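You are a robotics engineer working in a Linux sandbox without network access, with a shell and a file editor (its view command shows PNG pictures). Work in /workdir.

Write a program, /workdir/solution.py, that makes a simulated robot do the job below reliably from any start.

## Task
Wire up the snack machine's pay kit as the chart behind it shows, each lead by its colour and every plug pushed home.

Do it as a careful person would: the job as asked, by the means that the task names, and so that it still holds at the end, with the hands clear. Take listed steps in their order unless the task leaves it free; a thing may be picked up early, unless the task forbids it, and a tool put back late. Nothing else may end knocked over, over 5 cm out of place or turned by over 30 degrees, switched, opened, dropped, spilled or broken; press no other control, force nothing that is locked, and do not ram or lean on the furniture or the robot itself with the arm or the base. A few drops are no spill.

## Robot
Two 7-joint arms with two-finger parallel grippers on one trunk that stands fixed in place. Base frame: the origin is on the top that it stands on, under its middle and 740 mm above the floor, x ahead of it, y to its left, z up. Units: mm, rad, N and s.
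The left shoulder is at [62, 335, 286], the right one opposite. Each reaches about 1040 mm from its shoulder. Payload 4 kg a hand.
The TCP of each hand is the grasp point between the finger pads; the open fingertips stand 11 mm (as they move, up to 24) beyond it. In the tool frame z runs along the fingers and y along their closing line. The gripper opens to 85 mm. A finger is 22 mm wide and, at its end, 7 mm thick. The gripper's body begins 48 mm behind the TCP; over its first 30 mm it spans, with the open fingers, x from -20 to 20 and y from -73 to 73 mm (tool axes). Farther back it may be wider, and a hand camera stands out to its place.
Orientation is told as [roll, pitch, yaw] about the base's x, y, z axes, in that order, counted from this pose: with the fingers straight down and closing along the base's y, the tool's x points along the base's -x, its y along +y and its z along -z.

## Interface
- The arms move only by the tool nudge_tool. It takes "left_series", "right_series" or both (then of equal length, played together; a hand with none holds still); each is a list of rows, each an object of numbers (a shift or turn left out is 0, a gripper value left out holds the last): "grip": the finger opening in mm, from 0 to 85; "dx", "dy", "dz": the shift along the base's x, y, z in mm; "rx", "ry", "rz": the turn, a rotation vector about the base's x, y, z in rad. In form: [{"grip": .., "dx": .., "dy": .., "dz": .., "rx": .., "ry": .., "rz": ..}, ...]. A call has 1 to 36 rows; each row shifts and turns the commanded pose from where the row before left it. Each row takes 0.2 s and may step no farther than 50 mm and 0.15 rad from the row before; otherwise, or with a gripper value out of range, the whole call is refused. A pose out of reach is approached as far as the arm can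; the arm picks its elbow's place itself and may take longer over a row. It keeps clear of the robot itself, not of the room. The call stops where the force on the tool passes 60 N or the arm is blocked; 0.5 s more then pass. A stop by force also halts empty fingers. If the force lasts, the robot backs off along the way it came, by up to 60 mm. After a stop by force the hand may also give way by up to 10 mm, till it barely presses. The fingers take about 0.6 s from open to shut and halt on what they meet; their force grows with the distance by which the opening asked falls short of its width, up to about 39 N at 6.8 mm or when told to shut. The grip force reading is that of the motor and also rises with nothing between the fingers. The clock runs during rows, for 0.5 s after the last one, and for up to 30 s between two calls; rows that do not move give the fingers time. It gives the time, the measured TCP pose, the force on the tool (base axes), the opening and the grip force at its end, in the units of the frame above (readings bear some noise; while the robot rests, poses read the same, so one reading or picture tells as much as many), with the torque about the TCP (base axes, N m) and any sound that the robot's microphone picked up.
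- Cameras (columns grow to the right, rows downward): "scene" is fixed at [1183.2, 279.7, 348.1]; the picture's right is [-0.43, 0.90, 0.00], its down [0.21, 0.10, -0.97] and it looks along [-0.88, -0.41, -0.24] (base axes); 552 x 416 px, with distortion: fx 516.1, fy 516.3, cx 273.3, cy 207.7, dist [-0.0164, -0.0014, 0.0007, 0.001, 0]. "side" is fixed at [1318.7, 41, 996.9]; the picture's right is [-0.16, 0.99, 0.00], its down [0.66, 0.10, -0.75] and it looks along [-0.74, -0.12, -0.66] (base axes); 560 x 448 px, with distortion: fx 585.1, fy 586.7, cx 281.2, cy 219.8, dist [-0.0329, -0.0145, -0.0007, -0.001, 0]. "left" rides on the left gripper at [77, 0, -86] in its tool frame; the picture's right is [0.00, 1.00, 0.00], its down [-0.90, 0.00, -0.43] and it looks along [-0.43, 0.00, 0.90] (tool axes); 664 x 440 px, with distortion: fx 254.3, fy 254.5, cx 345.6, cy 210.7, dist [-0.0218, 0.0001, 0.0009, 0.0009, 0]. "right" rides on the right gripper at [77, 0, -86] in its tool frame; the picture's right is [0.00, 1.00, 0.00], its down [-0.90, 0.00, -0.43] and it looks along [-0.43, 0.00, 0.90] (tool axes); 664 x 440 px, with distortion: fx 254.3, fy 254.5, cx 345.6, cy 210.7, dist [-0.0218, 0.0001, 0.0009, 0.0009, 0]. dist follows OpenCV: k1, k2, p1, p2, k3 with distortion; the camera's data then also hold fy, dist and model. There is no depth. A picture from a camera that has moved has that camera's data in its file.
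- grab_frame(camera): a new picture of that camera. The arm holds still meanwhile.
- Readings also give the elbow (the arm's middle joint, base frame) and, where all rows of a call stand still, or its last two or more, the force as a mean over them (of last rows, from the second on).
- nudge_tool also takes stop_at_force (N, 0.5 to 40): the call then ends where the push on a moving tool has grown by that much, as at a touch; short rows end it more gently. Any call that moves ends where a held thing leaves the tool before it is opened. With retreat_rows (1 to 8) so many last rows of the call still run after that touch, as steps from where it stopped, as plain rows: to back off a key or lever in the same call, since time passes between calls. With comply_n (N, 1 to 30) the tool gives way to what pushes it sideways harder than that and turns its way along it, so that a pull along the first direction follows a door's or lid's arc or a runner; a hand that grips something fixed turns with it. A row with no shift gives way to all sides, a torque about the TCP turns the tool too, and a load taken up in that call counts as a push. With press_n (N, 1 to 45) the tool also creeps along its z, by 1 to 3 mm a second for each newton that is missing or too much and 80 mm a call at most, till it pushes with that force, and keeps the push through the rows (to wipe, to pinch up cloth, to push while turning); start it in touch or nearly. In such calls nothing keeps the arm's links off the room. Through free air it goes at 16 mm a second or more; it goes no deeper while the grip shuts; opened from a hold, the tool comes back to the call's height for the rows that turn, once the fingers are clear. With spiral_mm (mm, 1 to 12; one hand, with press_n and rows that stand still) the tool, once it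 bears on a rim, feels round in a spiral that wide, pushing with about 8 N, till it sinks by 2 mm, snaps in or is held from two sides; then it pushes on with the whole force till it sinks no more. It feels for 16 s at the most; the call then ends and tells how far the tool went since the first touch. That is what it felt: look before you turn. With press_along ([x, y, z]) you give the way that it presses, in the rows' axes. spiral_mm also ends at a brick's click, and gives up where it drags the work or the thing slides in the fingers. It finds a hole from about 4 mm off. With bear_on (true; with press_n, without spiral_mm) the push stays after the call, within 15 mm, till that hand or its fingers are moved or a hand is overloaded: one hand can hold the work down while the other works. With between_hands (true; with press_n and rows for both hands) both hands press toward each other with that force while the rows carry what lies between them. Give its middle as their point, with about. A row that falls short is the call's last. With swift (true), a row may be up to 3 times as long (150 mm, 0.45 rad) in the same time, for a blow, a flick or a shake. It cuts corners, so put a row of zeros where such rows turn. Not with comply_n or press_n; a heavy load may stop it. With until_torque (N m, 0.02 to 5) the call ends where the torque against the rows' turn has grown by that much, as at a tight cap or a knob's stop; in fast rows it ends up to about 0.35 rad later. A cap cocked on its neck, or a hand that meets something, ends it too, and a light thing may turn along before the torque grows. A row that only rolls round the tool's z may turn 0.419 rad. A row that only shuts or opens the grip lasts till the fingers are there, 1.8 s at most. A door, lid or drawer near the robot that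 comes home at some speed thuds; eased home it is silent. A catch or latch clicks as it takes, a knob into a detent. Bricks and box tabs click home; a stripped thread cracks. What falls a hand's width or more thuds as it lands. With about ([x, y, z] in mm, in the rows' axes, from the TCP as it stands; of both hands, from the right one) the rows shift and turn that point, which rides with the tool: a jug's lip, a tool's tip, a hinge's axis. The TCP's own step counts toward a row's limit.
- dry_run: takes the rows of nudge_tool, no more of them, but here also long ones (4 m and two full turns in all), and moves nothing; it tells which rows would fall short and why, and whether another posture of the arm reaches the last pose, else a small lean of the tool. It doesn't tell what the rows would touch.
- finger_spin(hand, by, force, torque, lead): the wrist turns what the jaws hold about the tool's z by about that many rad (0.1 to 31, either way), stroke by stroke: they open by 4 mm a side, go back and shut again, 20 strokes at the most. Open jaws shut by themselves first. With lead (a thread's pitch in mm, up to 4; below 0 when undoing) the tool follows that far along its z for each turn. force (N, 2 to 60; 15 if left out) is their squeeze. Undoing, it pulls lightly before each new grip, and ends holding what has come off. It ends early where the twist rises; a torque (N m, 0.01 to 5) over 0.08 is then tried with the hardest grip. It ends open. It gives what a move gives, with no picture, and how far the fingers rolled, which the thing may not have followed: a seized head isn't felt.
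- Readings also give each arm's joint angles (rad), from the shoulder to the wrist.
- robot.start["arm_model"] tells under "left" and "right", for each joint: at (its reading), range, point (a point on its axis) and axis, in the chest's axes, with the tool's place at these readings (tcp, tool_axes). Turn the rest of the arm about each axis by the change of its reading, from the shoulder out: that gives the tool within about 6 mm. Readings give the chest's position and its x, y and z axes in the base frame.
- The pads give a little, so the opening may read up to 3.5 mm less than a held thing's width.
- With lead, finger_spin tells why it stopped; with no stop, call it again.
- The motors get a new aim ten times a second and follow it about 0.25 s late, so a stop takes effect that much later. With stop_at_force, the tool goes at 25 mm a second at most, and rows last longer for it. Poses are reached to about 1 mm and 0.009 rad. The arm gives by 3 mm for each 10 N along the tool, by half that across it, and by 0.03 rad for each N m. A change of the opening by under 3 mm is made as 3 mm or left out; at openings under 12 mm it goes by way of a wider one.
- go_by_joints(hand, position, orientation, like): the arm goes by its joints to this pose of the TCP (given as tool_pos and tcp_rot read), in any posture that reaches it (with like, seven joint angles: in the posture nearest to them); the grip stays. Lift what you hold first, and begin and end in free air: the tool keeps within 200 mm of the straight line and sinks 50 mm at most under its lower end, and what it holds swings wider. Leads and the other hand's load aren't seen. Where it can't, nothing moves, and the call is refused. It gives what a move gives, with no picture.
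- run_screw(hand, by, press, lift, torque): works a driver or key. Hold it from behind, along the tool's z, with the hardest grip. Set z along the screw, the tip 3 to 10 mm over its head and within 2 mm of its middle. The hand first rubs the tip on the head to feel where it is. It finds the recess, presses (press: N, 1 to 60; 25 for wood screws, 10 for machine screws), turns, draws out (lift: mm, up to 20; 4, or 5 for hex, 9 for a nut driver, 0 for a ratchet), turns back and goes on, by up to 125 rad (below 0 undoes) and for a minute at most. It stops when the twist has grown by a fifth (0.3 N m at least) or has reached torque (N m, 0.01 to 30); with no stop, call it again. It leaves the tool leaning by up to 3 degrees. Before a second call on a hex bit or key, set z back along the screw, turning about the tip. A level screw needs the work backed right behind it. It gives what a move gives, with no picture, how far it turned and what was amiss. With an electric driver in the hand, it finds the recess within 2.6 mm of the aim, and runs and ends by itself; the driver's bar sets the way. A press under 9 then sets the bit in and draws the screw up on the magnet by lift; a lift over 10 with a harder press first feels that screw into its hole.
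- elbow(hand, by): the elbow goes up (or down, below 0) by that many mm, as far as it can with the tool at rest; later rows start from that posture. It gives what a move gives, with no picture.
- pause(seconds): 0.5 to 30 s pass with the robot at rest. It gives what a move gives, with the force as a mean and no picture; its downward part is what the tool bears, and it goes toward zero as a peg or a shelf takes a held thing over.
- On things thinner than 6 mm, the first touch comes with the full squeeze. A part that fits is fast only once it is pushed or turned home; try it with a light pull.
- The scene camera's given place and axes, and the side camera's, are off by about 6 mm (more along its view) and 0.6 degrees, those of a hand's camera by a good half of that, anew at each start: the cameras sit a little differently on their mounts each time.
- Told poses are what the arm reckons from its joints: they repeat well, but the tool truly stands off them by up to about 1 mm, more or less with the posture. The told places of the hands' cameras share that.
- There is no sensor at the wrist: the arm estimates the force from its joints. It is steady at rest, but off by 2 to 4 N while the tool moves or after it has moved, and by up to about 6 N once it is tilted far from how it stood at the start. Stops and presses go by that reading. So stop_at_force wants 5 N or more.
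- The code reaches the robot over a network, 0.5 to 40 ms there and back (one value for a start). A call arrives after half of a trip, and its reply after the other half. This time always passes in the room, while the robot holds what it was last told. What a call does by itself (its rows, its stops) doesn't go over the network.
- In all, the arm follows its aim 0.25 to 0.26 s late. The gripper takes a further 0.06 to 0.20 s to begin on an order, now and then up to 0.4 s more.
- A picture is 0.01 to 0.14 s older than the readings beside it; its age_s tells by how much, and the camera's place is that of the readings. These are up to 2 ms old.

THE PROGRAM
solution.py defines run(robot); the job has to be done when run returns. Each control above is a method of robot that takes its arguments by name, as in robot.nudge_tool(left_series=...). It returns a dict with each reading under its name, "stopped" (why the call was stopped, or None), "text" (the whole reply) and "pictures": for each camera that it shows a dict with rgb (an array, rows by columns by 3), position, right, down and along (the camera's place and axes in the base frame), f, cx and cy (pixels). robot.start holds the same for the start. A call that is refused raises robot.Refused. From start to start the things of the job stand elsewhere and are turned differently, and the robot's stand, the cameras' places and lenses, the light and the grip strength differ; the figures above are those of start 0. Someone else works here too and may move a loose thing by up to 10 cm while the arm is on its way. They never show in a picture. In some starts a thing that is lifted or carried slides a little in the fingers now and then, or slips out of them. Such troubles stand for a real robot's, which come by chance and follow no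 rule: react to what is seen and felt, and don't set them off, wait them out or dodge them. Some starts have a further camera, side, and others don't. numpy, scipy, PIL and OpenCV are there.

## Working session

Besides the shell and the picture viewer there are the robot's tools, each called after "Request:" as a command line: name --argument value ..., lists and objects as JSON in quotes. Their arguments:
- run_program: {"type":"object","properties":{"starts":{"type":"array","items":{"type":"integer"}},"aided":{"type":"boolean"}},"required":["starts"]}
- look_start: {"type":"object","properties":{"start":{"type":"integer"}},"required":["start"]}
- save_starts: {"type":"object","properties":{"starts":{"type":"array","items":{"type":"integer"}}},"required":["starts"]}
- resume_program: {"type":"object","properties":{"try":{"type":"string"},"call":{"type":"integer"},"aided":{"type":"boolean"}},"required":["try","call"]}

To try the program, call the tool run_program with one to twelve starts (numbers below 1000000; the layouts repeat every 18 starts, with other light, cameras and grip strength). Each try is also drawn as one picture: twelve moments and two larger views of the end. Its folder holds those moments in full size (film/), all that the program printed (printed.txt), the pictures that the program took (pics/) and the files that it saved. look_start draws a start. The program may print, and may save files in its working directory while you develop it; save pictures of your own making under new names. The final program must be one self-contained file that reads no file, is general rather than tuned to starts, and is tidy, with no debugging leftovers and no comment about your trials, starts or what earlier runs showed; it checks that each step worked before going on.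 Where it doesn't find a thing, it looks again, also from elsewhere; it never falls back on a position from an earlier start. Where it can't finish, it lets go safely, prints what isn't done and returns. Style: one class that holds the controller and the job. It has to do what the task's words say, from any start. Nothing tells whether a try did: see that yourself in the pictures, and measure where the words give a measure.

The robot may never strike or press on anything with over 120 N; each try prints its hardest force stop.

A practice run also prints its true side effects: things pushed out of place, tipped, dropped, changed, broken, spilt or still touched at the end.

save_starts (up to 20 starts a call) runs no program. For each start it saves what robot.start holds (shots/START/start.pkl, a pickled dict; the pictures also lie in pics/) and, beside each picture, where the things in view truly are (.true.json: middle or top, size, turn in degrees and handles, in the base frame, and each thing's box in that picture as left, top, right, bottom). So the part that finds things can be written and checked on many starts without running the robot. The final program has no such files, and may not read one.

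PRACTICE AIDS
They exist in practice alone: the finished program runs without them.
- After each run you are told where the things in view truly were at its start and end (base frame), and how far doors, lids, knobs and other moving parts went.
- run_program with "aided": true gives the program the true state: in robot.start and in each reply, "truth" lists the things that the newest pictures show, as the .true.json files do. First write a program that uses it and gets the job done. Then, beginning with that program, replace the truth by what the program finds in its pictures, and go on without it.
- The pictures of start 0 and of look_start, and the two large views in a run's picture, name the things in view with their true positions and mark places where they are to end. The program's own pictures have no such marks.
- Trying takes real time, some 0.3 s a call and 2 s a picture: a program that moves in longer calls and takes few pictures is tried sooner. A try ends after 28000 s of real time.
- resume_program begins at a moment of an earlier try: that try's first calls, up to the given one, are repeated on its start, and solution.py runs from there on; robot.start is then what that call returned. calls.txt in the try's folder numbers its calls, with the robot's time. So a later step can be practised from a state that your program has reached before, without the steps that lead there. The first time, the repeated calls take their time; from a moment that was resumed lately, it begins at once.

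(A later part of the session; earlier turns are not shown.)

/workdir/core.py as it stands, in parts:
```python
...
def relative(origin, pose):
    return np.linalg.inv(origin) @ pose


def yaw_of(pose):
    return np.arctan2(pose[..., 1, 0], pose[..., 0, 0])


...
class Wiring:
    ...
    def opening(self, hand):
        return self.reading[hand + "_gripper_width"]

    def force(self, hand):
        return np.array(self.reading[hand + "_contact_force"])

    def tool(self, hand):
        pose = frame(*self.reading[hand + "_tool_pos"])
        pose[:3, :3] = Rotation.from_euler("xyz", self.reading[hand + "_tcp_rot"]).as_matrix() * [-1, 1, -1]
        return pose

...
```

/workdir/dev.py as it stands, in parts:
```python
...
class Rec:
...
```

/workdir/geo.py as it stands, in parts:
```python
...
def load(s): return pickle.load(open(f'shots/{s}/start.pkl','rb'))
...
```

```bash
cd /workdir && sed -n 330,660p core.py
```

```text
    # ------------------------------------------------------------------ clearance

    def arm_balls(self, hand, points, axes):
        along, offset, radii = ARM_BALLS.T
        weights = np.maximum(0, 1 - np.abs(along[:, None] - np.arange(4)))
        side = axes[..., 3:4, :] * (1 if hand == "left" else -1)
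        return weights @ points[..., [1, 3, 5, 6], :] + offset[:, None] * side, radii

    def hand_balls(self, tool, opening):
        local = HAND_BALLS[:, :3] + np.outer(HAND_BALLS[:, 4], [0, opening, 0])
        return place(tool, np.r_[local, local * [1, -1, 1]]), np.tile(HAND_BALLS[:, 3], 2)

    def kit_distance(self, points):
        local = place(np.linalg.inv(self.kit), points)[..., None, :]
        outside = np.maximum(self.blocks[:, 0] - local, local - self.blocks[:, 1])
        return (np.linalg.norm(np.maximum(outside, 0), axis=-1) + np.minimum(outside.max(-1), 0)).min(-1)

    def room_gap(self, centres, radii):
        """Distance of sets of balls from the kit, the table and the robot's mast."""
        mast = np.hypot(centres[..., 0], centres[..., 1]) - MAST_RADIUS
        return (np.minimum(np.minimum(self.kit_distance(centres), centres[..., 2]), mast) - radii).min(-1)

    @staticmethod
    def ball_gap(centres, radii, others, other_radii):
        squares = ((centres ** 2).sum(-1)[..., None] + (others ** 2).sum(-1)[..., None, :]
                   - 2 * centres @ others.swapaxes(-1, -2))
        return (np.sqrt(np.abs(squares)) - radii[:, None] - other_radii).min((-1, -2))

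    def clearance(self, hand, joints, idle, opening, held=None):
        """Gaps that the arm's links and its hand keep, with the other arm at the joint angles `idle`."""
        other = OTHER[hand]
        idle_tool, *idle_joints = self.forward(other, idle)
        bases = [(np.linspace(arm["points"][0] * [1, 1, 0], arm["points"][0] + [0, 0, 90], 8), np.full(8, BASE_RADIUS))
                 for arm in (self.arms[other], self.arms[hand])]
        parts = [self.arm_balls(other, *idle_joints), self.hand_balls(idle_tool, WIDE)] + bases
        body, body_radii = (np.concatenate(part) for part in zip(*parts))
        tool, points, axes = self.forward(hand, joints)
        (links, link_radii), (parts, radii) = self.arm_balls(hand, points, axes), self.hand_balls(tool, opening)
        upper = UPPER_ARM_BALLS
        arm_gap = np.min([self.room_gap(links, link_radii),
                          self.ball_gap(links[:, upper:], link_radii[upper:], body, body_radii),
                          self.ball_gap(links[:, :upper], link_radii[:upper], body[:-8], body_radii[:-8]),
                          self.ball_gap(parts, radii, body, body_radii),
                          self.ball_gap(parts, radii, links[:, :upper], link_radii[:upper])], 0)
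        hand_gap = self.room_gap(parts, radii)
        if held is not None:
            hand_gap = np.minimum(hand_gap, self.room_gap(place(tool @ held, [[0, -6, 0], [0, 6, 0], [0, 18, 0]]), 9))
        return arm_gap, hand_gap

    def reach(self, hand, poses, entries=None, opening=NARROW):
        """For each tool pose, how good its best posture is (-inf if there is none), and that posture.

        With entries, the tool comes in a straight line from those poses, and their postures are given.
        """
        merit, best = np.full(len(poses), -np.inf), np.zeros((len(poses), 7))
        stages = [poses] if entries is None else [poses, (poses + entries) / 2, entries]
        wrist = np.linalg.norm(place(poses, [[0, 0, -310]])[:, 0] - self.arms[hand]["points"][1], axis=1)
        free = (wrist < 740) & np.all([self.room_gap(*self.hand_balls(stage, opening)) > 2 for stage in stages], 0)
        if not free.any():
            return merit, best
        joints, reached = self.postures(hand, poses[free])
        value = np.full(len(joints), 40.0)
        for stage in stages:
            joints, still = self.inverse(hand, np.repeat(stage[free], len(SWINGS), 0), joints, rounds=4)
            gap, _ = self.clearance(hand, joints, PARKS[OTHER[hand]], opening)
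            reached &= still & (gap > 4) & (joints[:, 3] > 0.2)
            value = np.minimum(value, np.minimum(gap, 50 * joints[:, 3]))
        value = np.where(reached, value - 3 * np.abs(joints[:, 2]), -np.inf).reshape(-1, len(SWINGS))
        merit[free] = value.max(1)
        best[free] = joints.reshape(-1, len(SWINGS), 7)[np.arange(len(value)), value.argmax(1)]
        return merit, best

    def route(self, hand, goal, held):
        """Joint angles to pass, in straight lines, on a free way to the goal."""
        start, idle = self.joints(hand), self.joints(OTHER[hand])

        def gaps(joints):
            return np.array(self.clearance(hand, joints, idle, self.opening(hand), held))

        def free(a, b):
            line = np.linspace(a, b, 3 + int(np.abs(b - a)[:6].max() / 0.03 + np.abs(b - a)[6] / 0.1))
            from_ends = np.abs(line[:, None] - [start, goal])[..., :6].max(-1)
            return (gaps(line) >= np.minimum((end_gaps[:, None] - 1 + 20 * from_ends).min(-1), 15)).all()

        end_gaps = gaps(np.array([start, goal]))
        if free(start, goal):
            return [goal]
        for count in (40, 120):
            shares = np.clip(self.random.uniform(-0.3, 1.3, (count, 1)), 0, 1)
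            seeds = start + shares * (goal - start)
            spread = [50, 50, 50] if held is not None else [100, 100, 200]
            shifts = self.random.normal(size=(count, 3)) * spread
            poses = frame(*shifts[:, :2].T, np.abs(shifts[:, 2])) @ self.forward(hand, seeds)[0]
            stops, reached = self.inverse(hand, poses, seeds)
            nodes = np.r_[[start, goal], stops[reached & (gaps(stops).min(0) > 15)]]
            cost = np.linalg.norm((nodes[:, None] - nodes) * [2, 2, 1, 1.5, 1, 1, 0.3], axis=-1) + 0.1
            for _ in range(300):
                distance, following = dijkstra(cost, indices=1, return_predecessors=True)
                if np.isinf(distance[0]):
                    break
                path = [0]
                while path[-1] != 1:
                    path.append(following[path[-1]])
                blocked = [(a, b) for a, b in zip(path, path[1:]) if not free(nodes[a], nodes[b])]
                if not blocked:
                    return nodes[path[1:]]
                for a, b in blocked:
                    cost[a, b] = cost[b, a] = np.inf
        raise RuntimeError(f"no free way for the {hand} arm")

    # ------------------------------------------------------------------ motion

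    def joints(self, hand):
        return np.array(self.reading[hand + "_joint angles"])

    def opening(self, hand):
        return self.reading[hand + "_gripper_width"]

    def force(self, hand):
        return np.array(self.reading[hand + "_contact_force"])

    def tool(self, hand):
        pose = frame(*self.reading[hand + "_tool_pos"])
        pose[:3, :3] = Rotation.from_euler("xyz", self.reading[hand + "_tcp_rot"]).as_matrix() * [-1, 1, -1]
        return pose

    def nudge(self, hand, rows, **options):
        self.reading = self.robot.nudge_tool(**{hand + "_series": rows}, **options)

    def grip(self, hand, opening):
        if abs(self.opening(hand) - opening) > 3:
            self.nudge(hand, [{"grip": opening}, {}])

    def shift(self, hand, offset, turn=(0, 0, 0), **options):
        count = 1 + int(max(np.linalg.norm(offset) / 25, np.linalg.norm(turn) / 0.1))
        row = dict(zip(("dx", "dy", "dz", "rx", "ry", "rz"), (np.r_[offset, turn] / count).tolist()))
        self.nudge(hand, [row] * count + [{}], **options)

    def move(self, hand, goal, within=None, **options):
        """Moves the tool in a straight line; with `within`, corrects till it is that near to the goal."""
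        for _ in range(3):
            tool = self.tool(hand)
            turn = Rotation.from_matrix(goal[:3, :3] @ tool[:3, :3].T).as_rotvec()
            self.shift(hand, (goal - tool)[:3, 3], turn, **options)
            if self.reading["stopped"]:
                raise RuntimeError(f"the {hand} hand was stopped: {self.reading['stopped']}")
            if within is None or np.linalg.norm((goal - self.tool(hand))[:3, 3]) < within:
                break

    def travel(self, hand, goal, held=None):
        """Takes the arm to the given joint angles, clear of the kit and of the robot."""
        start = self.joints(hand)
        if np.abs(goal - start).max() < 0.06:
            return
        for stop in self.route(hand, goal, held):
            count = 1 + int((np.abs(stop - start) / [.7, .7, .9, .7, 1.2, 1.2, 2]).max())
            for joints in np.linspace(start, stop, count + 1)[1:]:
                pose = self.forward(hand, joints)[0]
                angles = Rotation.from_matrix(pose[:3, :3] * [-1, 1, -1]).as_euler("xyz")
                try:
                    self.reading = self.robot.go_by_joints(hand=hand, position=pose[:3, 3].tolist(),
                                                           orientation=angles.tolist(), like=joints.tolist())
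                except self.robot.Refused as refusal:
                    raise RuntimeError(f"the {hand} arm cannot go there: {refusal}") from None
                if self.reading["stopped"]:
                    raise RuntimeError(f"the {hand} arm was stopped: {self.reading['stopped']}")
            start = stop

    def take_turn(self, hand):
        """Gets the other arm out of the way."""
        self.travel(OTHER[hand], PARKS[OTHER[hand]])

    # ------------------------------------------------------------------ seeing

    def look(self, camera):
        picture = dict(self.robot.grab_frame(camera=camera)["pictures"][camera])
        picture["rgb"] = balanced(picture["rgb"])
        picture["position"] = np.array(picture["position"])
        if camera in HANDS:
            picture["position"] += self.tool(camera)[:3, :3] @ self.camera_shift[camera]
        return picture

    def look_at(self, hand, point, yaw, distance, tilt=5):
        """A picture of a point, taken as nearly from the given side and distance as the arm can."""
        changes = lattice([0, -.3, .3, -.6, .6], [0, -10, 10, -20], [1, 1.15, .85, 1.4])
        lens = frame(-77 + 0.43 * distance * changes[:, 2], 0, 86 - 0.9 * distance * changes[:, 2])
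        poses = frame(*point, yaw + changes[:, 0]) @ tool_down(tilt + changes[:, 1]) @ lens
        merit, joints = self.reach(hand, poses, opening=WIDE)
        merit[self.room_gap(*self.hand_balls(poses, WIDE)) < 25] = -np.inf
        merit -= np.abs(changes - [0, 0, 1]) @ [25, 0.5, 50]
        if np.isinf(merit.max()):
            return None
        self.take_turn(hand)
        self.travel(hand, joints[merit.argmax()])
        self.grip(hand, WIDE)
        return self.look(hand)

    def look_at_kit(self, hand, x, y, z=0, turn=0, distance=310, tilt=5):
        return self.look_at(hand, place(self.kit, [[x, y, z]])[0], yaw_of(self.kit) + turn, distance, tilt)

    def set_kit(self, x, y, yaw, doubt=0):
        self.kit = frame(x, y, 0, yaw)
        blocks = [[[x0, 0, 0], [x1, depth, height]] for x0, x1, depth, height, _ in BOXES]
        blocks.append([[-CHART_HALF_WIDTH, CHART_Y, 0], [CHART_HALF_WIDTH, CHART_Y + 6, CHART_TOP]])
        self.blocks = np.array(blocks) + doubt * np.array([[-1, -1, 0], [1, 1, 0]])

    def home(self, socket):
        """Pose of a plug that is home in the socket."""
        return self.kit @ frame(self.sockets[socket]["x"], PLUG_HOME_Y, SOCKET_Z)

    def find_kit(self):
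        """Finds the kit roughly with the fixed cameras, then with a hand's; gives the pictures that showed it."""
        pictures = [self.look(camera) for camera in self.robot.start["pictures"] if camera not in HANDS]
        self.set_kit(*fit_kit(pictures)[0], doubt=70)
        for x, y, turn, distance in ((0, 0, 0, 420), (-150, 0, -0.4, 500), (0, -150, 0.4, 500), (0, -250, 0, 550)):
            picture = self.look_at_kit("right", x, y, 60, turn, distance, tilt=20)
            if picture is not None:
                found, quality = fit_kit([picture])
                if quality > 0.6:
                    self.set_kit(*found, doubt=8)
                    return pictures + [picture]
        raise RuntimeError("the kit was not found")

    def read_chart(self, pictures):
        """Gives each socket the colour of the bar in its row of the chart."""
        votes = np.zeros((len(CHART_ROWS), len(COLOURS)))
        for picture in pictures:
            for row, (height, _, _) in enumerate(CHART_ROWS):
                points = place(self.kit, lattice(np.linspace(-50, 50, 11), [CHART_Y], height + np.arange(-20, 21)))
                rgb = np.nan_to_num(sample(picture["rgb"], project(picture, points).reshape(11, -1, 2)))
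                votes[row] += [np.median(tint(rgb, colour).max(1).clip(0)) for colour in COLOURS]
        rows, columns = linear_sum_assignment(votes, maximize=True)
        if votes[rows, columns].min() < 15:
            raise RuntimeError("the chart could not be read")
        self.sockets = [{"x": x, "hole": hole, "colour": COLOURS[column], "shade": BOXES[BOXES[:, 0] < x][-1, 4]}
                        for (_, xs, hole), column in zip(CHART_ROWS, columns) for x in xs]

    def find_sockets(self):
        """Sets the kit's pose exactly by its sockets, seen from close by."""
        nominal, seen = [], []
        for x in (-130, 130, -30, 60, -220):
            picture = self.look_at_kit("right", x, 0, SOCKET_Z, distance=210, tilt=25)
            for socket in self.sockets if picture is not None else []:
                offset, quality = fit_socket(picture, self.kit, socket, 10)
                if quality > 0.7:
                    nominal.append(socket["x"])
                    seen.append(offset)
            if len(set(nominal)) >= 5 and np.ptp(nominal) > 300:
                xs, (along, across) = np.array(nominal), np.transpose(seen)
                slope = np.median([(across[i] - across[j]) / (xs[i] - xs[j])
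                                   for i, j in np.argwhere(xs[:, None] - xs > 90)])
                exact = self.kit @ frame(np.median(along), np.median(across - slope * xs), 0, slope)
                self.set_kit(*exact[:2, 3], yaw_of(exact))
                return
        raise RuntimeError("the sockets were not found")

    def fit_camera(self, hand, picture):
        """Where the camera sits off its told place, by the edges of the open pads, and the share of them seen."""
        y, (half, end) = self.opening(hand) / 2, OPEN_RUBBER
        edges = np.array([[[-half, y, -22], [-half, y, end - 4]], [[3 - half, y, end], [half - 3, y, end]],
                          [[half, y + 0.7, end], [half, y + 1.5, end]]])
        edges, tool = np.r_[edges, edges * [1, -1, 1]], self.tool(hand)
        ends = project(picture, place(tool, edges))
        normals = (ends[:, 1] - ends[:, 0])[:, ::-1] * [1, -1]
        outward = ends[:, 0] - project(picture, place(tool, np.repeat([[0, y, 0], [0, -y, 0]], 3, 0)))
        normals *= (np.sign((normals * outward).sum(1)) / np.linalg.norm(normals, axis=1))[:, None]
        points = np.linspace(edges[:, 0], edges[:, 1], 12, axis=1).reshape(-1, 3)
        darkness = -picture["rgb"].max(2)

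        def contrast(rows, width):
            pixels = project(picture, place(tool, points - rows[:, None]))
            return edge_contrast(darkness, pixels, np.repeat(normals, 12, 0), width)
        shift, _ = climb(lambda rows: contrast(rows, 2).mean(1), np.zeros(3), [12] * 3, rounds=2, steps=17)
        shift, _ = climb(lambda rows: contrast(rows, 1).mean(1), shift, [1.5] * 3)
        return shift, (contrast(shift[None], 1) > 25).mean()

    def calibrate(self, hand):
        """Measures the place of the hand's camera while it sees its fingers against the bare table."""
        side = 1 if hand == "left" else -1
        for x, y, turn in ((130, -110, 1.3), (60, -130, 0.9), (200, -160, 1.5), (0, -200, 0)):
            picture = self.look_at_kit(hand, side * x, y, turn=side * turn, distance=210, tilt=0)
            if picture is not None:
                shift, clear = self.fit_camera(hand, picture)
                if clear > 0.9:
                    self.camera_shift[hand] += shift
                    return
        raise RuntimeError(f"the {hand} camera does not see its fingers clearly")

    def table_view(self, picture):
        """Points of a 1.5 mm grid over the table before the boxes, and where each colour shows on it."""
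        xs, ys = np.arange(-480, 480, 1.5), np.arange(-420, 60, 1.5)
        spots = place(self.kit, lattice(xs, ys, [PLUG_Z])).reshape(len(xs), len(ys), 3)
        view = np.nan_to_num(sample(picture["rgb"], project(picture, spots)))
        return spots, {colour: coloured(view, colour) for colour in COLOURS}

    def other_leads(self, picture, colour):
        """Points on the table where leads of the other colours lie."""
        spots, masks = self.table_view(picture)
        return spots[np.any([mask for name, mask in masks.items() if name != colour], 0)]

    def find_plugs(self, picture, colours=COLOURS):
        """Loose plugs in a picture, with their colour, pose and the quality of the sighting."""
        def poses(rows):
            return frame(rows[:, 0], rows[:, 1], PLUG_Z, rows[:, 2])
        spots, masks = self.table_view(picture)
        taken = [project(picture, self.home(socket)[:3, 3]) for socket in self.seated]
        plugs = []
        for colour in colours:
            depth = cv2.distanceTransform(masks[colour].astype(np.uint8), cv2.DIST_L2, 5) * 1.5
            count, labels = cv2.connectedComponents((depth > 5.5).astype(np.uint8))
            image = tint(picture["rgb"], colour)
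            for blob in (labels == label for label in range(1, count)):
                centre = np.average(spots[blob], 0, depth[blob] - 5)
                sight = picture["position"] - centre
                distance = np.linalg.norm(sight)
                hidden = self.kit_distance(centre + np.linspace(0, 0.8, 60)[:, None] * sight).min() < 0
                seated = any(np.linalg.norm(project(picture, centre) - pixel) < 12 * picture["f"] / distance
                             for pixel in taken)
                if hidden or seated or not 6 < blob.sum() < 700:
                    continue
                fits = [fit_plug(picture, image, poses, [*centre[:2], yaw], [3, 3, 0.15], rounds=1)
                        for yaw in np.linspace(-np.pi, np.pi, 16, endpoint=False)]
                fits = [fit_plug(picture, image, poses, found, [2, 2, 0.15])
                        for found, _ in sorted(fits, key=lambda fit: -fit[1])[:3]]
                found, quality = max(fits, key=lambda fit: fit[1])
                if quality > 0.6:
                    plugs.append({"colour": colour, "pose": frame(*found[:2], PLUG_Z, found[2]),
                                  "quality": quality - distance / 2000})
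        return plugs
```

```bash
cd /workdir && sed -n 660,960p core.py; cat dev.py fake.py plantest.py
```

```text
    def free_sockets(self, colour):
        return [i for i, socket in enumerate(self.sockets) if socket["colour"] == colour and i not in self.seated]

    def survey(self):
        """Looks over the table, from more places if need be, till every loose plug has been seen."""
        self.loose, self.overviews = [], []
        views = (("right", -170, -70, 0), ("right", 170, -70, 0), ("right", 0, -200, 0), ("left", 250, -100, 0.3),
                 ("right", -300, -60, 0.6), ("right", 0, -40, -0.7), ("right", -300, -220, 0), ("right", 250, -220, 0))
        sightings = []
        for hand, x, y, turn in views:
            picture = self.look_at_kit(hand, x, y, turn=turn)
            if picture is None:
                continue
            self.overviews.append(picture)
            sightings += self.find_plugs(picture)
            self.loose = []
            for plug in sorted(sightings, key=lambda plug: -plug["quality"]):
                alike = [other for other in self.loose if other["colour"] == plug["colour"]]
                if len(alike) < 2 and all(apart(plug["pose"], other["pose"]) > 22 for other in alike):
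                    self.loose.append(plug)
            if all(sum(plug["colour"] == colour for plug in self.loose) >= len(self.free_sockets(colour))
                   for colour in COLOURS):
                return

    def check_seated(self):
        """Looks at every socket from close by and notes which hold a plug that is home."""
        sightings = {}
        for hand, x in (("right", -130), ("right", 130), ("left", 250), ("right", -280), ("right", 0)):
            if all(sightings.get(i, (0, 0))[0] > 0.75 for i in self.seated) and len(sightings):
                break
            picture = self.look_at_kit(hand, x, -15, SOCKET_Z, distance=230, tilt=10)
            for i, socket in enumerate(self.sockets if picture is not None else []):
                (_, gap), quality = fit_plug(picture, tint(picture["rgb"], socket["colour"]),
                                             lambda rows: self.home(i) @ frame(rows[:, 0], -rows[:, 1]), [0, 1], [3, 4])
                sightings[i] = max(sightings.get(i, (0, 0)), (quality, gap))
        self.seated = {i for i, (quality, gap) in sightings.items() if quality > 0.6 and gap < 4}
        return sightings

    # ------------------------------------------------------------------ planning

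    def reach_plugs(self, hand, plugs, grasps, entry):
        """Merits and entry postures for each plug pose with each grasp; `entry` is an offset in the plug's frame."""
        merit, joints = self.reach(hand, (plugs[:, None] @ grasps).reshape(-1, 4, 4),
                                   (plugs[:, None] @ frame(*entry) @ grasps).reshape(-1, 4, 4))
        return merit.reshape(len(plugs), -1), joints.reshape(len(plugs), -1, 7)

    def reach_loose(self, hand, plug, grips):
        """As reach_plugs for one loose plug, without the grips whose fingers would meet another plug."""
        grasps = grasp_pose(*grips.T)
        merit, joints = self.reach_plugs(hand, plug["pose"][None], grasps, TABLE_ENTRY)
        others = [other["pose"] for other in self.loose if other is not plug] + [self.home(i) for i in self.seated]
        if others:
            balls = place(np.array(others), [[0, -20, 0], [0, -7, 0], [0, 7, 0]]).reshape(-1, 3)
            for rise in np.linspace(0, TABLE_ENTRY[2], 5):
                fingers = self.hand_balls(plug["pose"] @ frame(z=rise) @ grasps, NARROW)
                merit[0, self.ball_gap(*fingers, balls, 10) < 0] = -np.inf
        return merit[0], joints[0]

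    def plan_direct(self, plug, socket):
        """The best hand and grip that take the plug from where it lies into the socket."""
        plans = []
        for hand in HANDS:
            take, above = self.reach_loose(hand, plug, PLUGGING_GRIPS)
            put, before = self.reach_plugs(hand, self.home(socket)[None], grasp_pose(*PLUGGING_GRIPS.T), SOCKET_ENTRY)
            merit = np.minimum(take, put[0]) - np.abs(PLUGGING_GRIPS[:, 0] - 17) - 10 * (hand == "left")
            plans += [{"merit": merit[i], "hand": hand, "grip": PLUGGING_GRIPS[i], "above": above[i],
                       "entry": before[0, i], "spot": None} for i in np.flatnonzero(np.isfinite(merit))]
        return plans

    def plan_by_table(self, plug, socket):
        """Plans that lay the plug on a clear spot of the table from where it can go into the socket."""
        home = self.home(socket)
        spots = self.kit @ frame(*lattice(np.arange(-330, 331, 30), [-60, -90, -120, -160]).T, PLUG_Z)
        detour = apart(spots, plug["pose"]) + apart(spots, home)
        clutter = np.concatenate([self.other_leads(picture, plug["colour"])[::3] for picture in self.overviews] + [[[0, 0, 0]]])
        others = np.array([other["pose"] for other in self.loose] + [self.home(i) for i in self.seated])
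        cost = detour / 8 + 2 * np.maximum(0, 35 - cKDTree(clutter).query(spots[:, :3, 3])[0])
        cost[apart(spots[:, None], others).min(1) < 55] = np.inf
        order = np.argsort(cost)[:24]
        spots, cost, onward = spots[order], cost[order], np.full(len(order), -np.inf)
        for hand in HANDS:
            grasps = grasp_pose(*PLUGGING_GRIPS.T)
            put = self.reach_plugs(hand, home[None], grasps, SOCKET_ENTRY)[0][0]
            if np.isfinite(put).any():
                take = self.reach_plugs(hand, spots, grasps[np.isfinite(put)], TABLE_ENTRY)[0]
                onward = np.maximum(onward, take.max(1))
        cost -= np.maximum(onward, -200)
        plans = []
        for hand in HANDS:
            take, above = self.reach_loose(hand, plug, MOVING_GRIPS)
            take -= np.abs(MOVING_GRIPS - [5, 4, 0]) @ [0.5, 1.5, 0.2]
            best = [i for i in np.argsort(-take)[:5] if np.isfinite(take[i])]
            if best:
                put, entries = self.reach_plugs(hand, spots, grasp_pose(*MOVING_GRIPS[best].T), TABLE_ENTRY)
                merit = take[best] + np.minimum(put, 20) - cost[:, None]
                plans += [{"merit": merit[i, j], "hand": hand, "grip": MOVING_GRIPS[best[j]], "above": above[best[j]],
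                           "entry": entries[i, j], "spot": spots[i]} for i, j in np.argwhere(np.isfinite(merit))]
        return plans

    def choose(self):
        """The next plug, its socket and how to move it. Outer sockets go first, those that would bury a plug last."""
        pairs = []
        for colour in COLOURS:
            plugs, sockets = [plug for plug in self.loose if plug["colour"] == colour], self.free_sockets(colour)
            lengths = np.array([[apart(plug["pose"], self.home(i)) ** 2 for i in sockets] for plug in plugs])
            if lengths.size:
                pairs += [(plugs[i], sockets[j]) for i, j in zip(*linear_sum_assignment(lengths))]

        def rank(pair):
            plug, socket = pair
            cable = np.linspace(place(self.home(socket), [[0, 0, 0], [0, -50, 0]]), place(plug["pose"], [[0, -40, 0]] * 2), 30)
            buried = sum(np.linalg.norm((cable - other["pose"][:3, 3])[..., :2], axis=-1).min() < 30
                         for other in self.loose if other is not plug)
            return self.failures[socket], buried, -abs(self.sockets[socket]["x"])
        for plug, socket in sorted(pairs, key=rank):
            plans = self.plan_direct(plug, socket) or self.plan_by_table(plug, socket)
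            if plans:
                doubt = 4 * self.failures[socket]
                return plug, socket, max(plans, key=lambda plan: plan["merit"] + doubt * self.random.normal())
        raise RuntimeError("no loose plug was found within reach")

    # ------------------------------------------------------------------ handling

    def plug_in_hand(self, hand, picture, colour):
        """How far the held plug seems to be off its noted pose (y, z, pitch), and the quality of that fit."""
        pose = self.tool(hand) @ self.held
        return fit_plug(picture, tint(picture["rgb"], colour),
                        lambda rows: pose @ frame(rows[:, 3], rows[:, 0], rows[:, 1], 0, rows[:, 2]),
                        np.zeros(4), [3, 3, 0.1, 1])

    def pick(self, plug, plan):
        hand, colour = plan["hand"], plug["colour"]
        self.take_turn(hand)
        self.grip(hand, NARROW)
        self.travel(hand, plan["above"])
        picture = self.look(hand)
        poses = [seen["pose"] for seen in self.find_plugs(picture, [colour])
                 if apart(seen["pose"], plug["pose"]) < 14 and seen["pose"][:3, 1] @ plug["pose"][:3, 1] > 0.97]
        if not poses:
            raise RuntimeError(f"the {colour} plug is no longer where it was seen")
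        beside = np.abs(place(np.linalg.inv(poses[0]), self.other_leads(picture, colour)) + [0, plan["grip"][1], 0])
        over_cable = ((beside[:, 0] < NARROW / 2 + 10) & (beside[:, 1] < PAD_HALF_WIDTH + 3)).sum() > 5
        goal = poses[0] @ grasp_pose(*plan["grip"], height=5.3 if over_cable else 3)
        self.move(hand, frame(z=22) @ goal)
        self.move(hand, goal, within=0.5, stop_at_force=10)
        self.nudge(hand, [{"grip": 0}, {}])
        if not 15.7 < self.opening(hand) < 18:
            raise RuntimeError(f"the fingers did not close on the {colour} plug alone")
        # The pads square the plug, so only its place and pitch between them stay as they were.
        held, nominal = relative(self.tool(hand), poses[0]), np.linalg.inv(grasp_pose(*plan["grip"]))
        error = relative(nominal, held)
        self.held = nominal @ frame(0, error[1, 3], error[2, 3], 0, error[2, 1])
        self.first_sight = self.plug_in_hand(hand, self.look(hand), colour)
        self.move(hand, frame(*TABLE_ENTRY) @ self.tool(hand))

    def carry(self, plan):
        hand = plan["hand"]
        self.travel(hand, plan["entry"], self.held)
        if self.opening(hand) < 12:
            raise RuntimeError("the plug slipped out of the fingers")

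    def hold_at(self, hand, pose, **options):
        self.move(hand, pose @ np.linalg.inv(self.held), **options)

    def let_go(self, hand):
        self.nudge(hand, [{"grip": NARROW}, {}])
        self.held = None
        self.shift(hand, [0, 0, TABLE_ENTRY[2]])

    def lay_down(self, hand, spot):
        self.hold_at(hand, frame(z=12) @ spot)
        self.shift(hand, [0, 0, -11], stop_at_force=6)
        self.let_go(hand)

    def aim(self, hand, socket):
        """Sights the socket past the held plug; gives the pose that the plug will have when it is home."""
        home = self.home(socket)
        for _ in range(3):
            self.hold_at(hand, home @ frame(y=SOCKET_ENTRY[1]), within=0.5)
            picture = self.look(hand)
            sight = self.plug_in_hand(hand, picture, self.sockets[socket]["colour"])
            (x, y), quality = fit_socket(picture, self.kit, self.sockets[socket], 4)
            step = relative(home, self.home(socket) @ frame(x))[0, 3]
            home = self.home(socket) @ frame(x)
            if abs(step) < 1.2:
                break
        return home

    def push_home(self, hand, home):
        """Presses the plug in, harder by steps and feeling round for the hole, till it snaps; tells if it did."""
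        self.hold_at(hand, home @ frame(y=-PLUG_TIP - 4), within=0.3)
        inward, idle = home[:3, 1], self.force(hand)
        for options in ({"press_n": 12}, {"press_n": 12, "spiral_mm": 5}, {"press_n": 20}, {"press_n": 28}):
            self.nudge(hand, [{}] * 7, press_along=inward.tolist(), **options)
            snapped = "snap" in str(self.reading.get("heard"))
            if snapped:
                break
        for _ in range(4):
            load = (idle - self.force(hand)) @ inward
            if load < 3:
                break
            self.shift(hand, -inward * load / 2)
        return snapped

    def move_plug(self, plug, socket, plan):
        hand = plan["hand"]
        self.pick(plug, plan)
        self.carry(plan)
        if plan["spot"] is not None:
            self.lay_down(hand, plan["spot"])
            return
        home = self.aim(hand, socket)
        if not self.push_home(hand, home):
            self.hold_at(hand, home @ frame(y=SOCKET_ENTRY[1]))
            raise RuntimeError(f"the {plug['colour']} plug did not go home")
        self.let_go(hand)
        self.seated.add(socket)

    def recover(self, hand):
        """Lays down what the hand still holds, opens it and lifts it clear."""
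        if self.held is not None and self.opening(hand) > 12:
            pose = relative(self.kit, self.tool(hand) @ self.held)
            self.lay_down(hand, self.kit @ frame(pose[0, 3], min(pose[1, 3], -75), PLUG_Z, yaw_of(pose)))
        elif self.tool(hand)[2, 3] < 75 or self.held is not None:
            self.let_go(hand)

    # ------------------------------------------------------------------ the job

    def prepare(self):
        for hand in HANDS:
            self.shift(hand, [0, 0, max(0, CHART_TOP + 35 - self.tool(hand)[2, 3])])
        for hand in HANDS:
            self.travel(hand, PARKS[hand])
        self.read_chart(self.find_kit())
        for hand in HANDS[::-1]:
            self.calibrate(hand)
        self.find_sockets()

    def wire(self):
        for _ in range(30):
            socket, plan = None, None
            try:
                if len(self.seated) == len(self.sockets):
                    self.check_seated()
                    if len(self.seated) == len(self.sockets):
                        return
                self.survey()
                plug, socket, plan = self.choose()
                self.move_plug(plug, socket, plan)
            except RuntimeError as trouble:
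                print(f"Setback: {trouble}.")
                if plan is not None:
                    self.failures[socket] += 1
                    self.recover(plan["hand"])

    def run(self):
        self.prepare()
        self.wire()
        for hand in HANDS:
            self.travel(hand, PARKS[hand])
        missing = [socket for i, socket in enumerate(self.sockets) if i not in self.seated]
        print("Not done:", missing) if missing else print("All eight plugs are home.")


def run(robot):
    Wiring(robot).run()


import pickle,time
class Rec:
    def __init__(s,robot): s.r=robot;s.start=robot.start;s.Refused=robot.Refused;s.last=robot.start;s.n=0;s.tag=''
    def __getattr__(s,name):
        def call(**kw):
            r=getattr(s.r,name)(**kw);s.n+=1
            if name=='grab_frame':
                p=dict(r['pictures'][kw['camera']]);p['cam']=kw['camera'];p['n']=s.n
                p['read']={k:v for k,v in s.last.items() if k not in('pictures','text','arm_model')}
                p['png']=cv2.imencode('.png',p.pop('rgb'))[1]
                with open('shots.pkl','ab') as f: pickle.dump(p,f)
            elif name!='dry_run': s.last=r
            return r
        return call
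import pickle,numpy as np,cv2,glob
from core import *
np.set_printoptions(precision=2,suppress=True,linewidth=170)
class Fake:
    class Refused(Exception):pass
    def __init__(s,n): s.start=pickle.load(open(f'shots/{n}/start.pkl','rb'))
def shots(run):
    out=[]
    with open(glob.glob(f'runs/{run}*/shots.pkl')[0],'rb') as f:
        while True:
            try:p=pickle.load(f)
            except EOFError:return out
            p['raw']=cv2.imdecode(p.pop('png'),1);p['rgb']=balanced(p['raw']);p['position']=np.array(p['position']);out.append(p)
import json
def truth(n):
    T={}
    for c in ('side','scene','left','right'):
        for t in json.load(open(f'shots/{n%18}/pics/000_{c}.true.json'))['things']:
            if 'plug' in t['name']: T[(t['name'].split()[0],)+tuple(t['centre'][:2])]=t['yaw']
    return [(c,x,y,a) for (c,x,y),a in sorted(T.items())]
from fake import *
import time,sys
KIT={}
for s in map(int,sys.argv[1:]) if sys.argv[1:] else range(18):
    w=Wiring(Fake(s));P=w.robot.start['pictures']
    try: kits=pickle.load(open('kits2.pkl','rb'))
    except: kits={}
    if s not in kits:
        pics=[dict(P[c],rgb=balanced(P[c]['rgb']),position=np.array(P[c]['position'])) for c in P]
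        kits[s]=fit_kit(pics)[0];pickle.dump(kits,open('kits2.pkl','wb'))
    w.set_kit(*kits[s]);w.sockets=[{"x":x,"hole":h,"colour":c} for (_,xs,h),c in zip(CHART_ROWS,COLOURS) for x in xs]
    w.loose=[dict(colour=c,pose=frame(x,y,7.5,np.radians(a))) for c,x,y,a in truth(s)]
    o=[];t=time.time()
    for k in range(12):
        if len(w.seated)==8:break
        try: plug,so,plan=w.choose()
        except RuntimeError as e: o.append('STUCK '+str([(p['colour'],relative(w.kit,p['pose'])[:2,3].round()) for p in w.loose]));break
        h=plan['hand'];w.reading[OTHER[h]+'_joint angles']=PARKS[OTHER[h]];w.reading[h+'_joint angles']=PARKS[h];w.reading[h+'_gripper_width']=30
        r=''
        try:
            r+=str(len(w.route(h,plan['above'],None)));w.reading[h+'_joint angles']=plan['above'];w.reading[h+'_gripper_width']=17
            r+=str(len(w.route(h,plan['entry'],np.linalg.inv(grasp_pose(*plan['grip'])))))
        except RuntimeError: r+='NOROUTE'
        x=f"{w.sockets[so]['x']}{h[0].upper()}t{plan['grip'][0]}m{plan['merit']:.0f}/{r}"
        if plan['spot'] is None: w.seated.add(so);w.loose=[p for p in w.loose if p is not plug]
        else: x='['+x+f" {plan['grip'][1:]} {relative(w.kit,plug['pose'])[:2,3].round()}>{relative(w.kit,plan['spot'])[:2,3].round()}]";plug['pose']=plan['spot']
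        o.append(x)
    print(s,kits[s][:2].round(),*o,round(time.time()-t))
```

View /workdir/start0/pics/000_side.png

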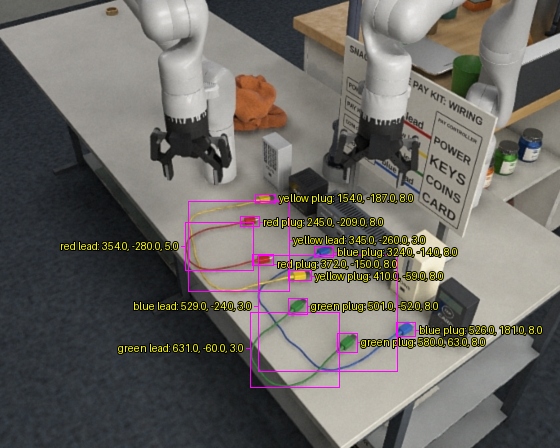

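```bash
cd /workdir && cat why.py mont.py; cat exp1.py | head -50; ls runs; python3 -c "
import pickle;print(pickle.load(open('kits2.pkl','rb')))"
```

```text
from fake import *
def parts(w,hand,q,opening=30):
    other=OTHER[hand];it,ip,_=w.forward(other,PARKS[other]);tool,pts,_=w.forward(hand,q)
    L,r=w.arm_balls(pts);H,hr=w.hand_balls(tool,opening)
    base=np.linspace(w.arms['right']['points'][0]*[1,1,0],w.arms['right']['points'][0]+[0,0,90],8)
    A,ar=w.arm_balls(ip)
    return dict(kit=(w.kit_distance(L)-r).min(-1),mast=(np.hypot(L[...,0],L[...,1])-30-r).min(-1),oth=w.ball_gap(L,r,A,ar),hoth=w.ball_gap(H,hr,A,ar),hbase=w.ball_gap(H,hr,base,np.full(8,47)),lbase=w.ball_gap(L[:,10:],r[10:],base,np.full(8,47)),hup=w.ball_gap(H,hr,L[:,:10],r[:10]),hand=w.room_gap(H,hr))
def show(w,hand,pose,tilts,back=4,turned=0):
    for t in tilts:
        q,ok=w.postures(hand,(pose@grasp_pose(t,back,turned))[None])
        if not ok.any(): print('  ',hand,t,'unreachable');continue
        P=parts(w,hand,q);m=np.min([v for k,v in P.items() if k!='hand'],0);m[~ok]=-999;i=m.argmax()
        print('  ',hand,t,q[i],{k:int(v[i]) for k,v in P.items() if v[i]<25})
if __name__=='__main__':
    w=Wiring(Fake(0));w.set_kit(310,40,np.pi/4)
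    print('keypad');show(w,'left',w.kit@frame(-310,-14,40.3),(3,5,10,15));show(w,'right',w.kit@frame(-310,-14,40.3),(5,25,45,60))
    for x,y,a in((135,-267,40),(127,-237,53),(104,-224,33),(139,-176,41),(130,-138,34)):
        p=frame(x,y,7.5,np.radians(a));print(relative(w.kit,p)[:2,3]);show(w,'left',p,(-30,-20,-10,0));show(w,'right',p,(30,45,60))
import pickle,cv2,numpy as np,sys
def mont(ims,cols):
    h=max(i.shape[0] for i in ims);w=max(i.shape[1] for i in ims)
    rows=(len(ims)+cols-1)//cols
    o=np.zeros((rows*h,cols*w,3),np.uint8)
    for k,i in enumerate(ims):
        o[(k//cols)*h:(k//cols)*h+i.shape[0],(k%cols)*w:(k%cols)*w+i.shape[1]]=i
    return o
if __name__=='__main__':
  for cam in ['scene','left','right','side']:
    for part in range(2):
        ims=[]
        for s in range(part*9,part*9+9):
            d=pickle.load(open(f'shots/{s}/start.pkl','rb'))
            im=d['pictures'][cam]['rgb'][:,:,::-1].copy()
            cv2.putText(im,str(s),(5,25),0,0.9,(0,255,255),2)
            ims.append(im)
        cv2.imwrite(f'v/m_{cam}{part}.png',mont(ims,3))
def run(robot):
    np.set_printoptions(precision=2,suppress=True,linewidth=170)
    robot.start['arm_model']=pickle.loads(AM)
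    w=Wiring(robot);w.set_kit(451.24,174.1,np.radians(44.27));h='left';out=[]
    w.take_turn(h);w.grip(h,17)
    def probe(tag,pose,d,n,swing=None):
        q,ok=w.postures(h,pose[None]);g=np.min(w.clearance(h,q,PARKS['right'],17),0);g[~ok]=-999
        i=(np.minimum(g,30)-np.abs(SWINGS)).argmax() if swing is None else swing
        if g[i]<0: print(tag,'no',g[i]);return
        try:w.travel(h,q[i])
        except RuntimeError as e: print(tag,e);return
        d=w.kit[:3,:3]@d;f0=w.force(h)
        w.nudge(h,[dict(zip(('dx','dy','dz'),(d*3).tolist()))]*(n//3),stop_at_force=5)
        T=relative(w.kit,w.tool(h));out.append((tag,w.joints(h),w.tool(h),w.reading['stopped'],w.force(h)-f0))
        print(tag,place(T,[[0,0,23.7]])[0],(w.reading['stopped'] or '-')[:12],(w.force(h)-f0)@w.kit[:3,:3])
        w.move(h,pose);pickle.dump(out,open('probe.pkl','wb'))
    P=lambda x,y,z,t,yaw=0:w.kit@frame(x,y,z,yaw)@tool_down(t)@frame(z=-23.7)
    probe('ctl',P(-50,-25,60,10),[0,1,0],24)
    probe('card',P(310,-22,110,3),[0,1,0],21)
    probe('cointop',P(190,30,165,0),[0,0,-1],30)
    probe('cardtop',P(310,18,145,0),[0,0,-1],30)
    probe('keytop',P(-310,22,152,0),[0,0,-1],30)
    for x in(-120,170):
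        probe('charttop',P(x,148,455,-20),[0,0,-1],36)
        probe('chartfront',P(x,118,415,0),[0,1,0],30)
    probe('chartend',P(250,148,420,0,np.pi/2),[-1,0,0],45)
    probe('table',P(100,-40,15,0),[0,0,-1],24)
    for x in(0,190,310):
        for si in range(0,11):
            ys=np.arange(-200,-30,4.);q,ok=w.postures(h,P(x,ys,110,5));q,ok=q[si::11],ok[si::11]
            if not ok.any() or (x==0 and si%2==0):continue
            g=w.clearance(h,q,PARKS['right'],17)[0];good=ok&(g>-2)
            if good.any() and good.argmax()>0 and ok[good.argmax()-1]: probe(f'link {x} {si} y{ys[good.argmax()]}',P(x,ys[good.argmax()],138,5),[0,0,-1],105,si)
002_start0
003_start0
004_start0
005_start0
006_start0
007_start0
008_start0
009_start0
009_start10
009_start7
010_start0
010_start7
011_start0
011_start7
012_start7
{0: array([310.2       ,  36.6       ,   0.78539816]), 1: array([315.2025    ,  46.3225    ,   0.78539816]), 2: array([305.41125   ,  48.88625   ,   0.78539816]), 3: array([308.6775    ,  38.6775    ,   0.78539816]), 4: array([308.55      ,  51.525     ,   0.78539816]), 5: array([444.58875   , 173.475     ,   0.78539816]), 6: array([453.08875   , 179.7025    ,   0.78539816]), 7: array([448.4       , 177.        ,   0.78539816]), 8: array([450.5       , 180.91125   ,   0.78539816]), 9: array([320.1275    ,  43.06375   ,   0.78539816]), 10: array([310.        ,  40.        ,   0.78539816]), 11: array([320.11375   ,  35.41125   ,   0.78539816]), 12: array([307.56375   ,  41.95      ,   0.78539816]), 13: array([313.88625   ,  35.        ,   0.78539816]), 14: array([316.11375   ,  22.86125   ,   0.78539816]), 15: array([444.38625   , 172.86125   ,   0.78539816]), 16: array([453.475     , 183.88625   ,   0.78539816]), 17: array([442.36125   , 182.36125   ,   0.78539816])}
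```

```bash
cd /workdir && cat > log.py <<'EOF'


np.set_printoptions(precision=2,suppress=True,linewidth=200)
def kp(w,p):
    r=relative(w.kit,p);return f"({r[0,3]:.1f},{r[1,3]:.1f},{r[2,3]:.1f},{np.degrees(yaw_of(r)):.0f})"
class Dev(Wiring):
    def L(s,*a):
        with open('log.txt','a') as f: print(f"[{s.robot.n} t{s.reading['time']:.0f}]",*a,file=f)
    def set_kit(s,*a,**k):
        super().set_kit(*a,**k);s.L('kit',np.array([a[0],a[1],np.degrees(a[2])]))
    def calibrate(s,h):
        super().calibrate(h);s.L('cal',h,s.camera_shift[h])
    def survey(s):
        super().survey();s.L('survey',len(s.overviews),*[p['colour'][0]+kp(s,p['pose'])+f"q{p['quality']:.2f}" for p in s.loose])
    def choose(s):
        with open('state.pkl','ab') as f: pickle.dump((s.robot.n,{k:v for k,v in s.__dict__.items() if k not in('robot','reading','overviews')}),f)
        t=time.process_time();plug,so,plan=super().choose()
        s.L('PLAN',plug['colour'],kp(s,plug['pose']),'->',s.sockets[so]['x'],plan['hand'],plan['grip'],f"m{plan['merit']:.0f}",'' if plan['spot'] is None else 'spot'+kp(s,plan['spot']),f'{time.process_time()-t:.1f}s')
        return plug,so,plan
    def plug_in_hand(s,*a,**k):
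        r=super().plug_in_hand(*a,**k);s.L('  inhand',r[0],f'q{r[1]:.2f}',f'w{s.opening(a[0]):.1f}');return r
    def aim(s,h,so):
        r=super().aim(h,so);s.L('  aim',kp(s,r));return r
    def nudge(s,h,rows,**o):
        super().nudge(h,rows,**o)
        if 'press_n' in o or s.reading['stopped'] or s.reading.get('heard'):
            s.L('  nudge',{k:v for k,v in o.items() if k!='press_along'},kp(s,s.tool(h)@(s.held if s.held is not None else np.eye(4))),s.force(h)@s.kit[:3,:3],s.reading.get('heard'),(s.reading['stopped'] or '')[:60])
    def check_seated(s):
        r=super().check_seated();s.L('seated',r);return r
    def recover(s,h):
        s.L('RECOVER');super().recover(h)
_fs=fit_socket
def fit_socket(picture,kit,socket,span):
    r=_fs(picture,kit,socket,span)
    if span<8: W.L('  socket',socket['x'],r[0],f'q{r[1]:.2f}')
    return r
_print=print
def print(*a,**k):
    if 'file' not in k: W.L('PRINT',*a)
    _print(*a,**k)
def run(robot):
    global W
    W=Dev(Rec(robot));W.run()
EOF
cat core.py dev.py log.py > solution.py; python3 -c "import solution"
```

```text
(no output)
```

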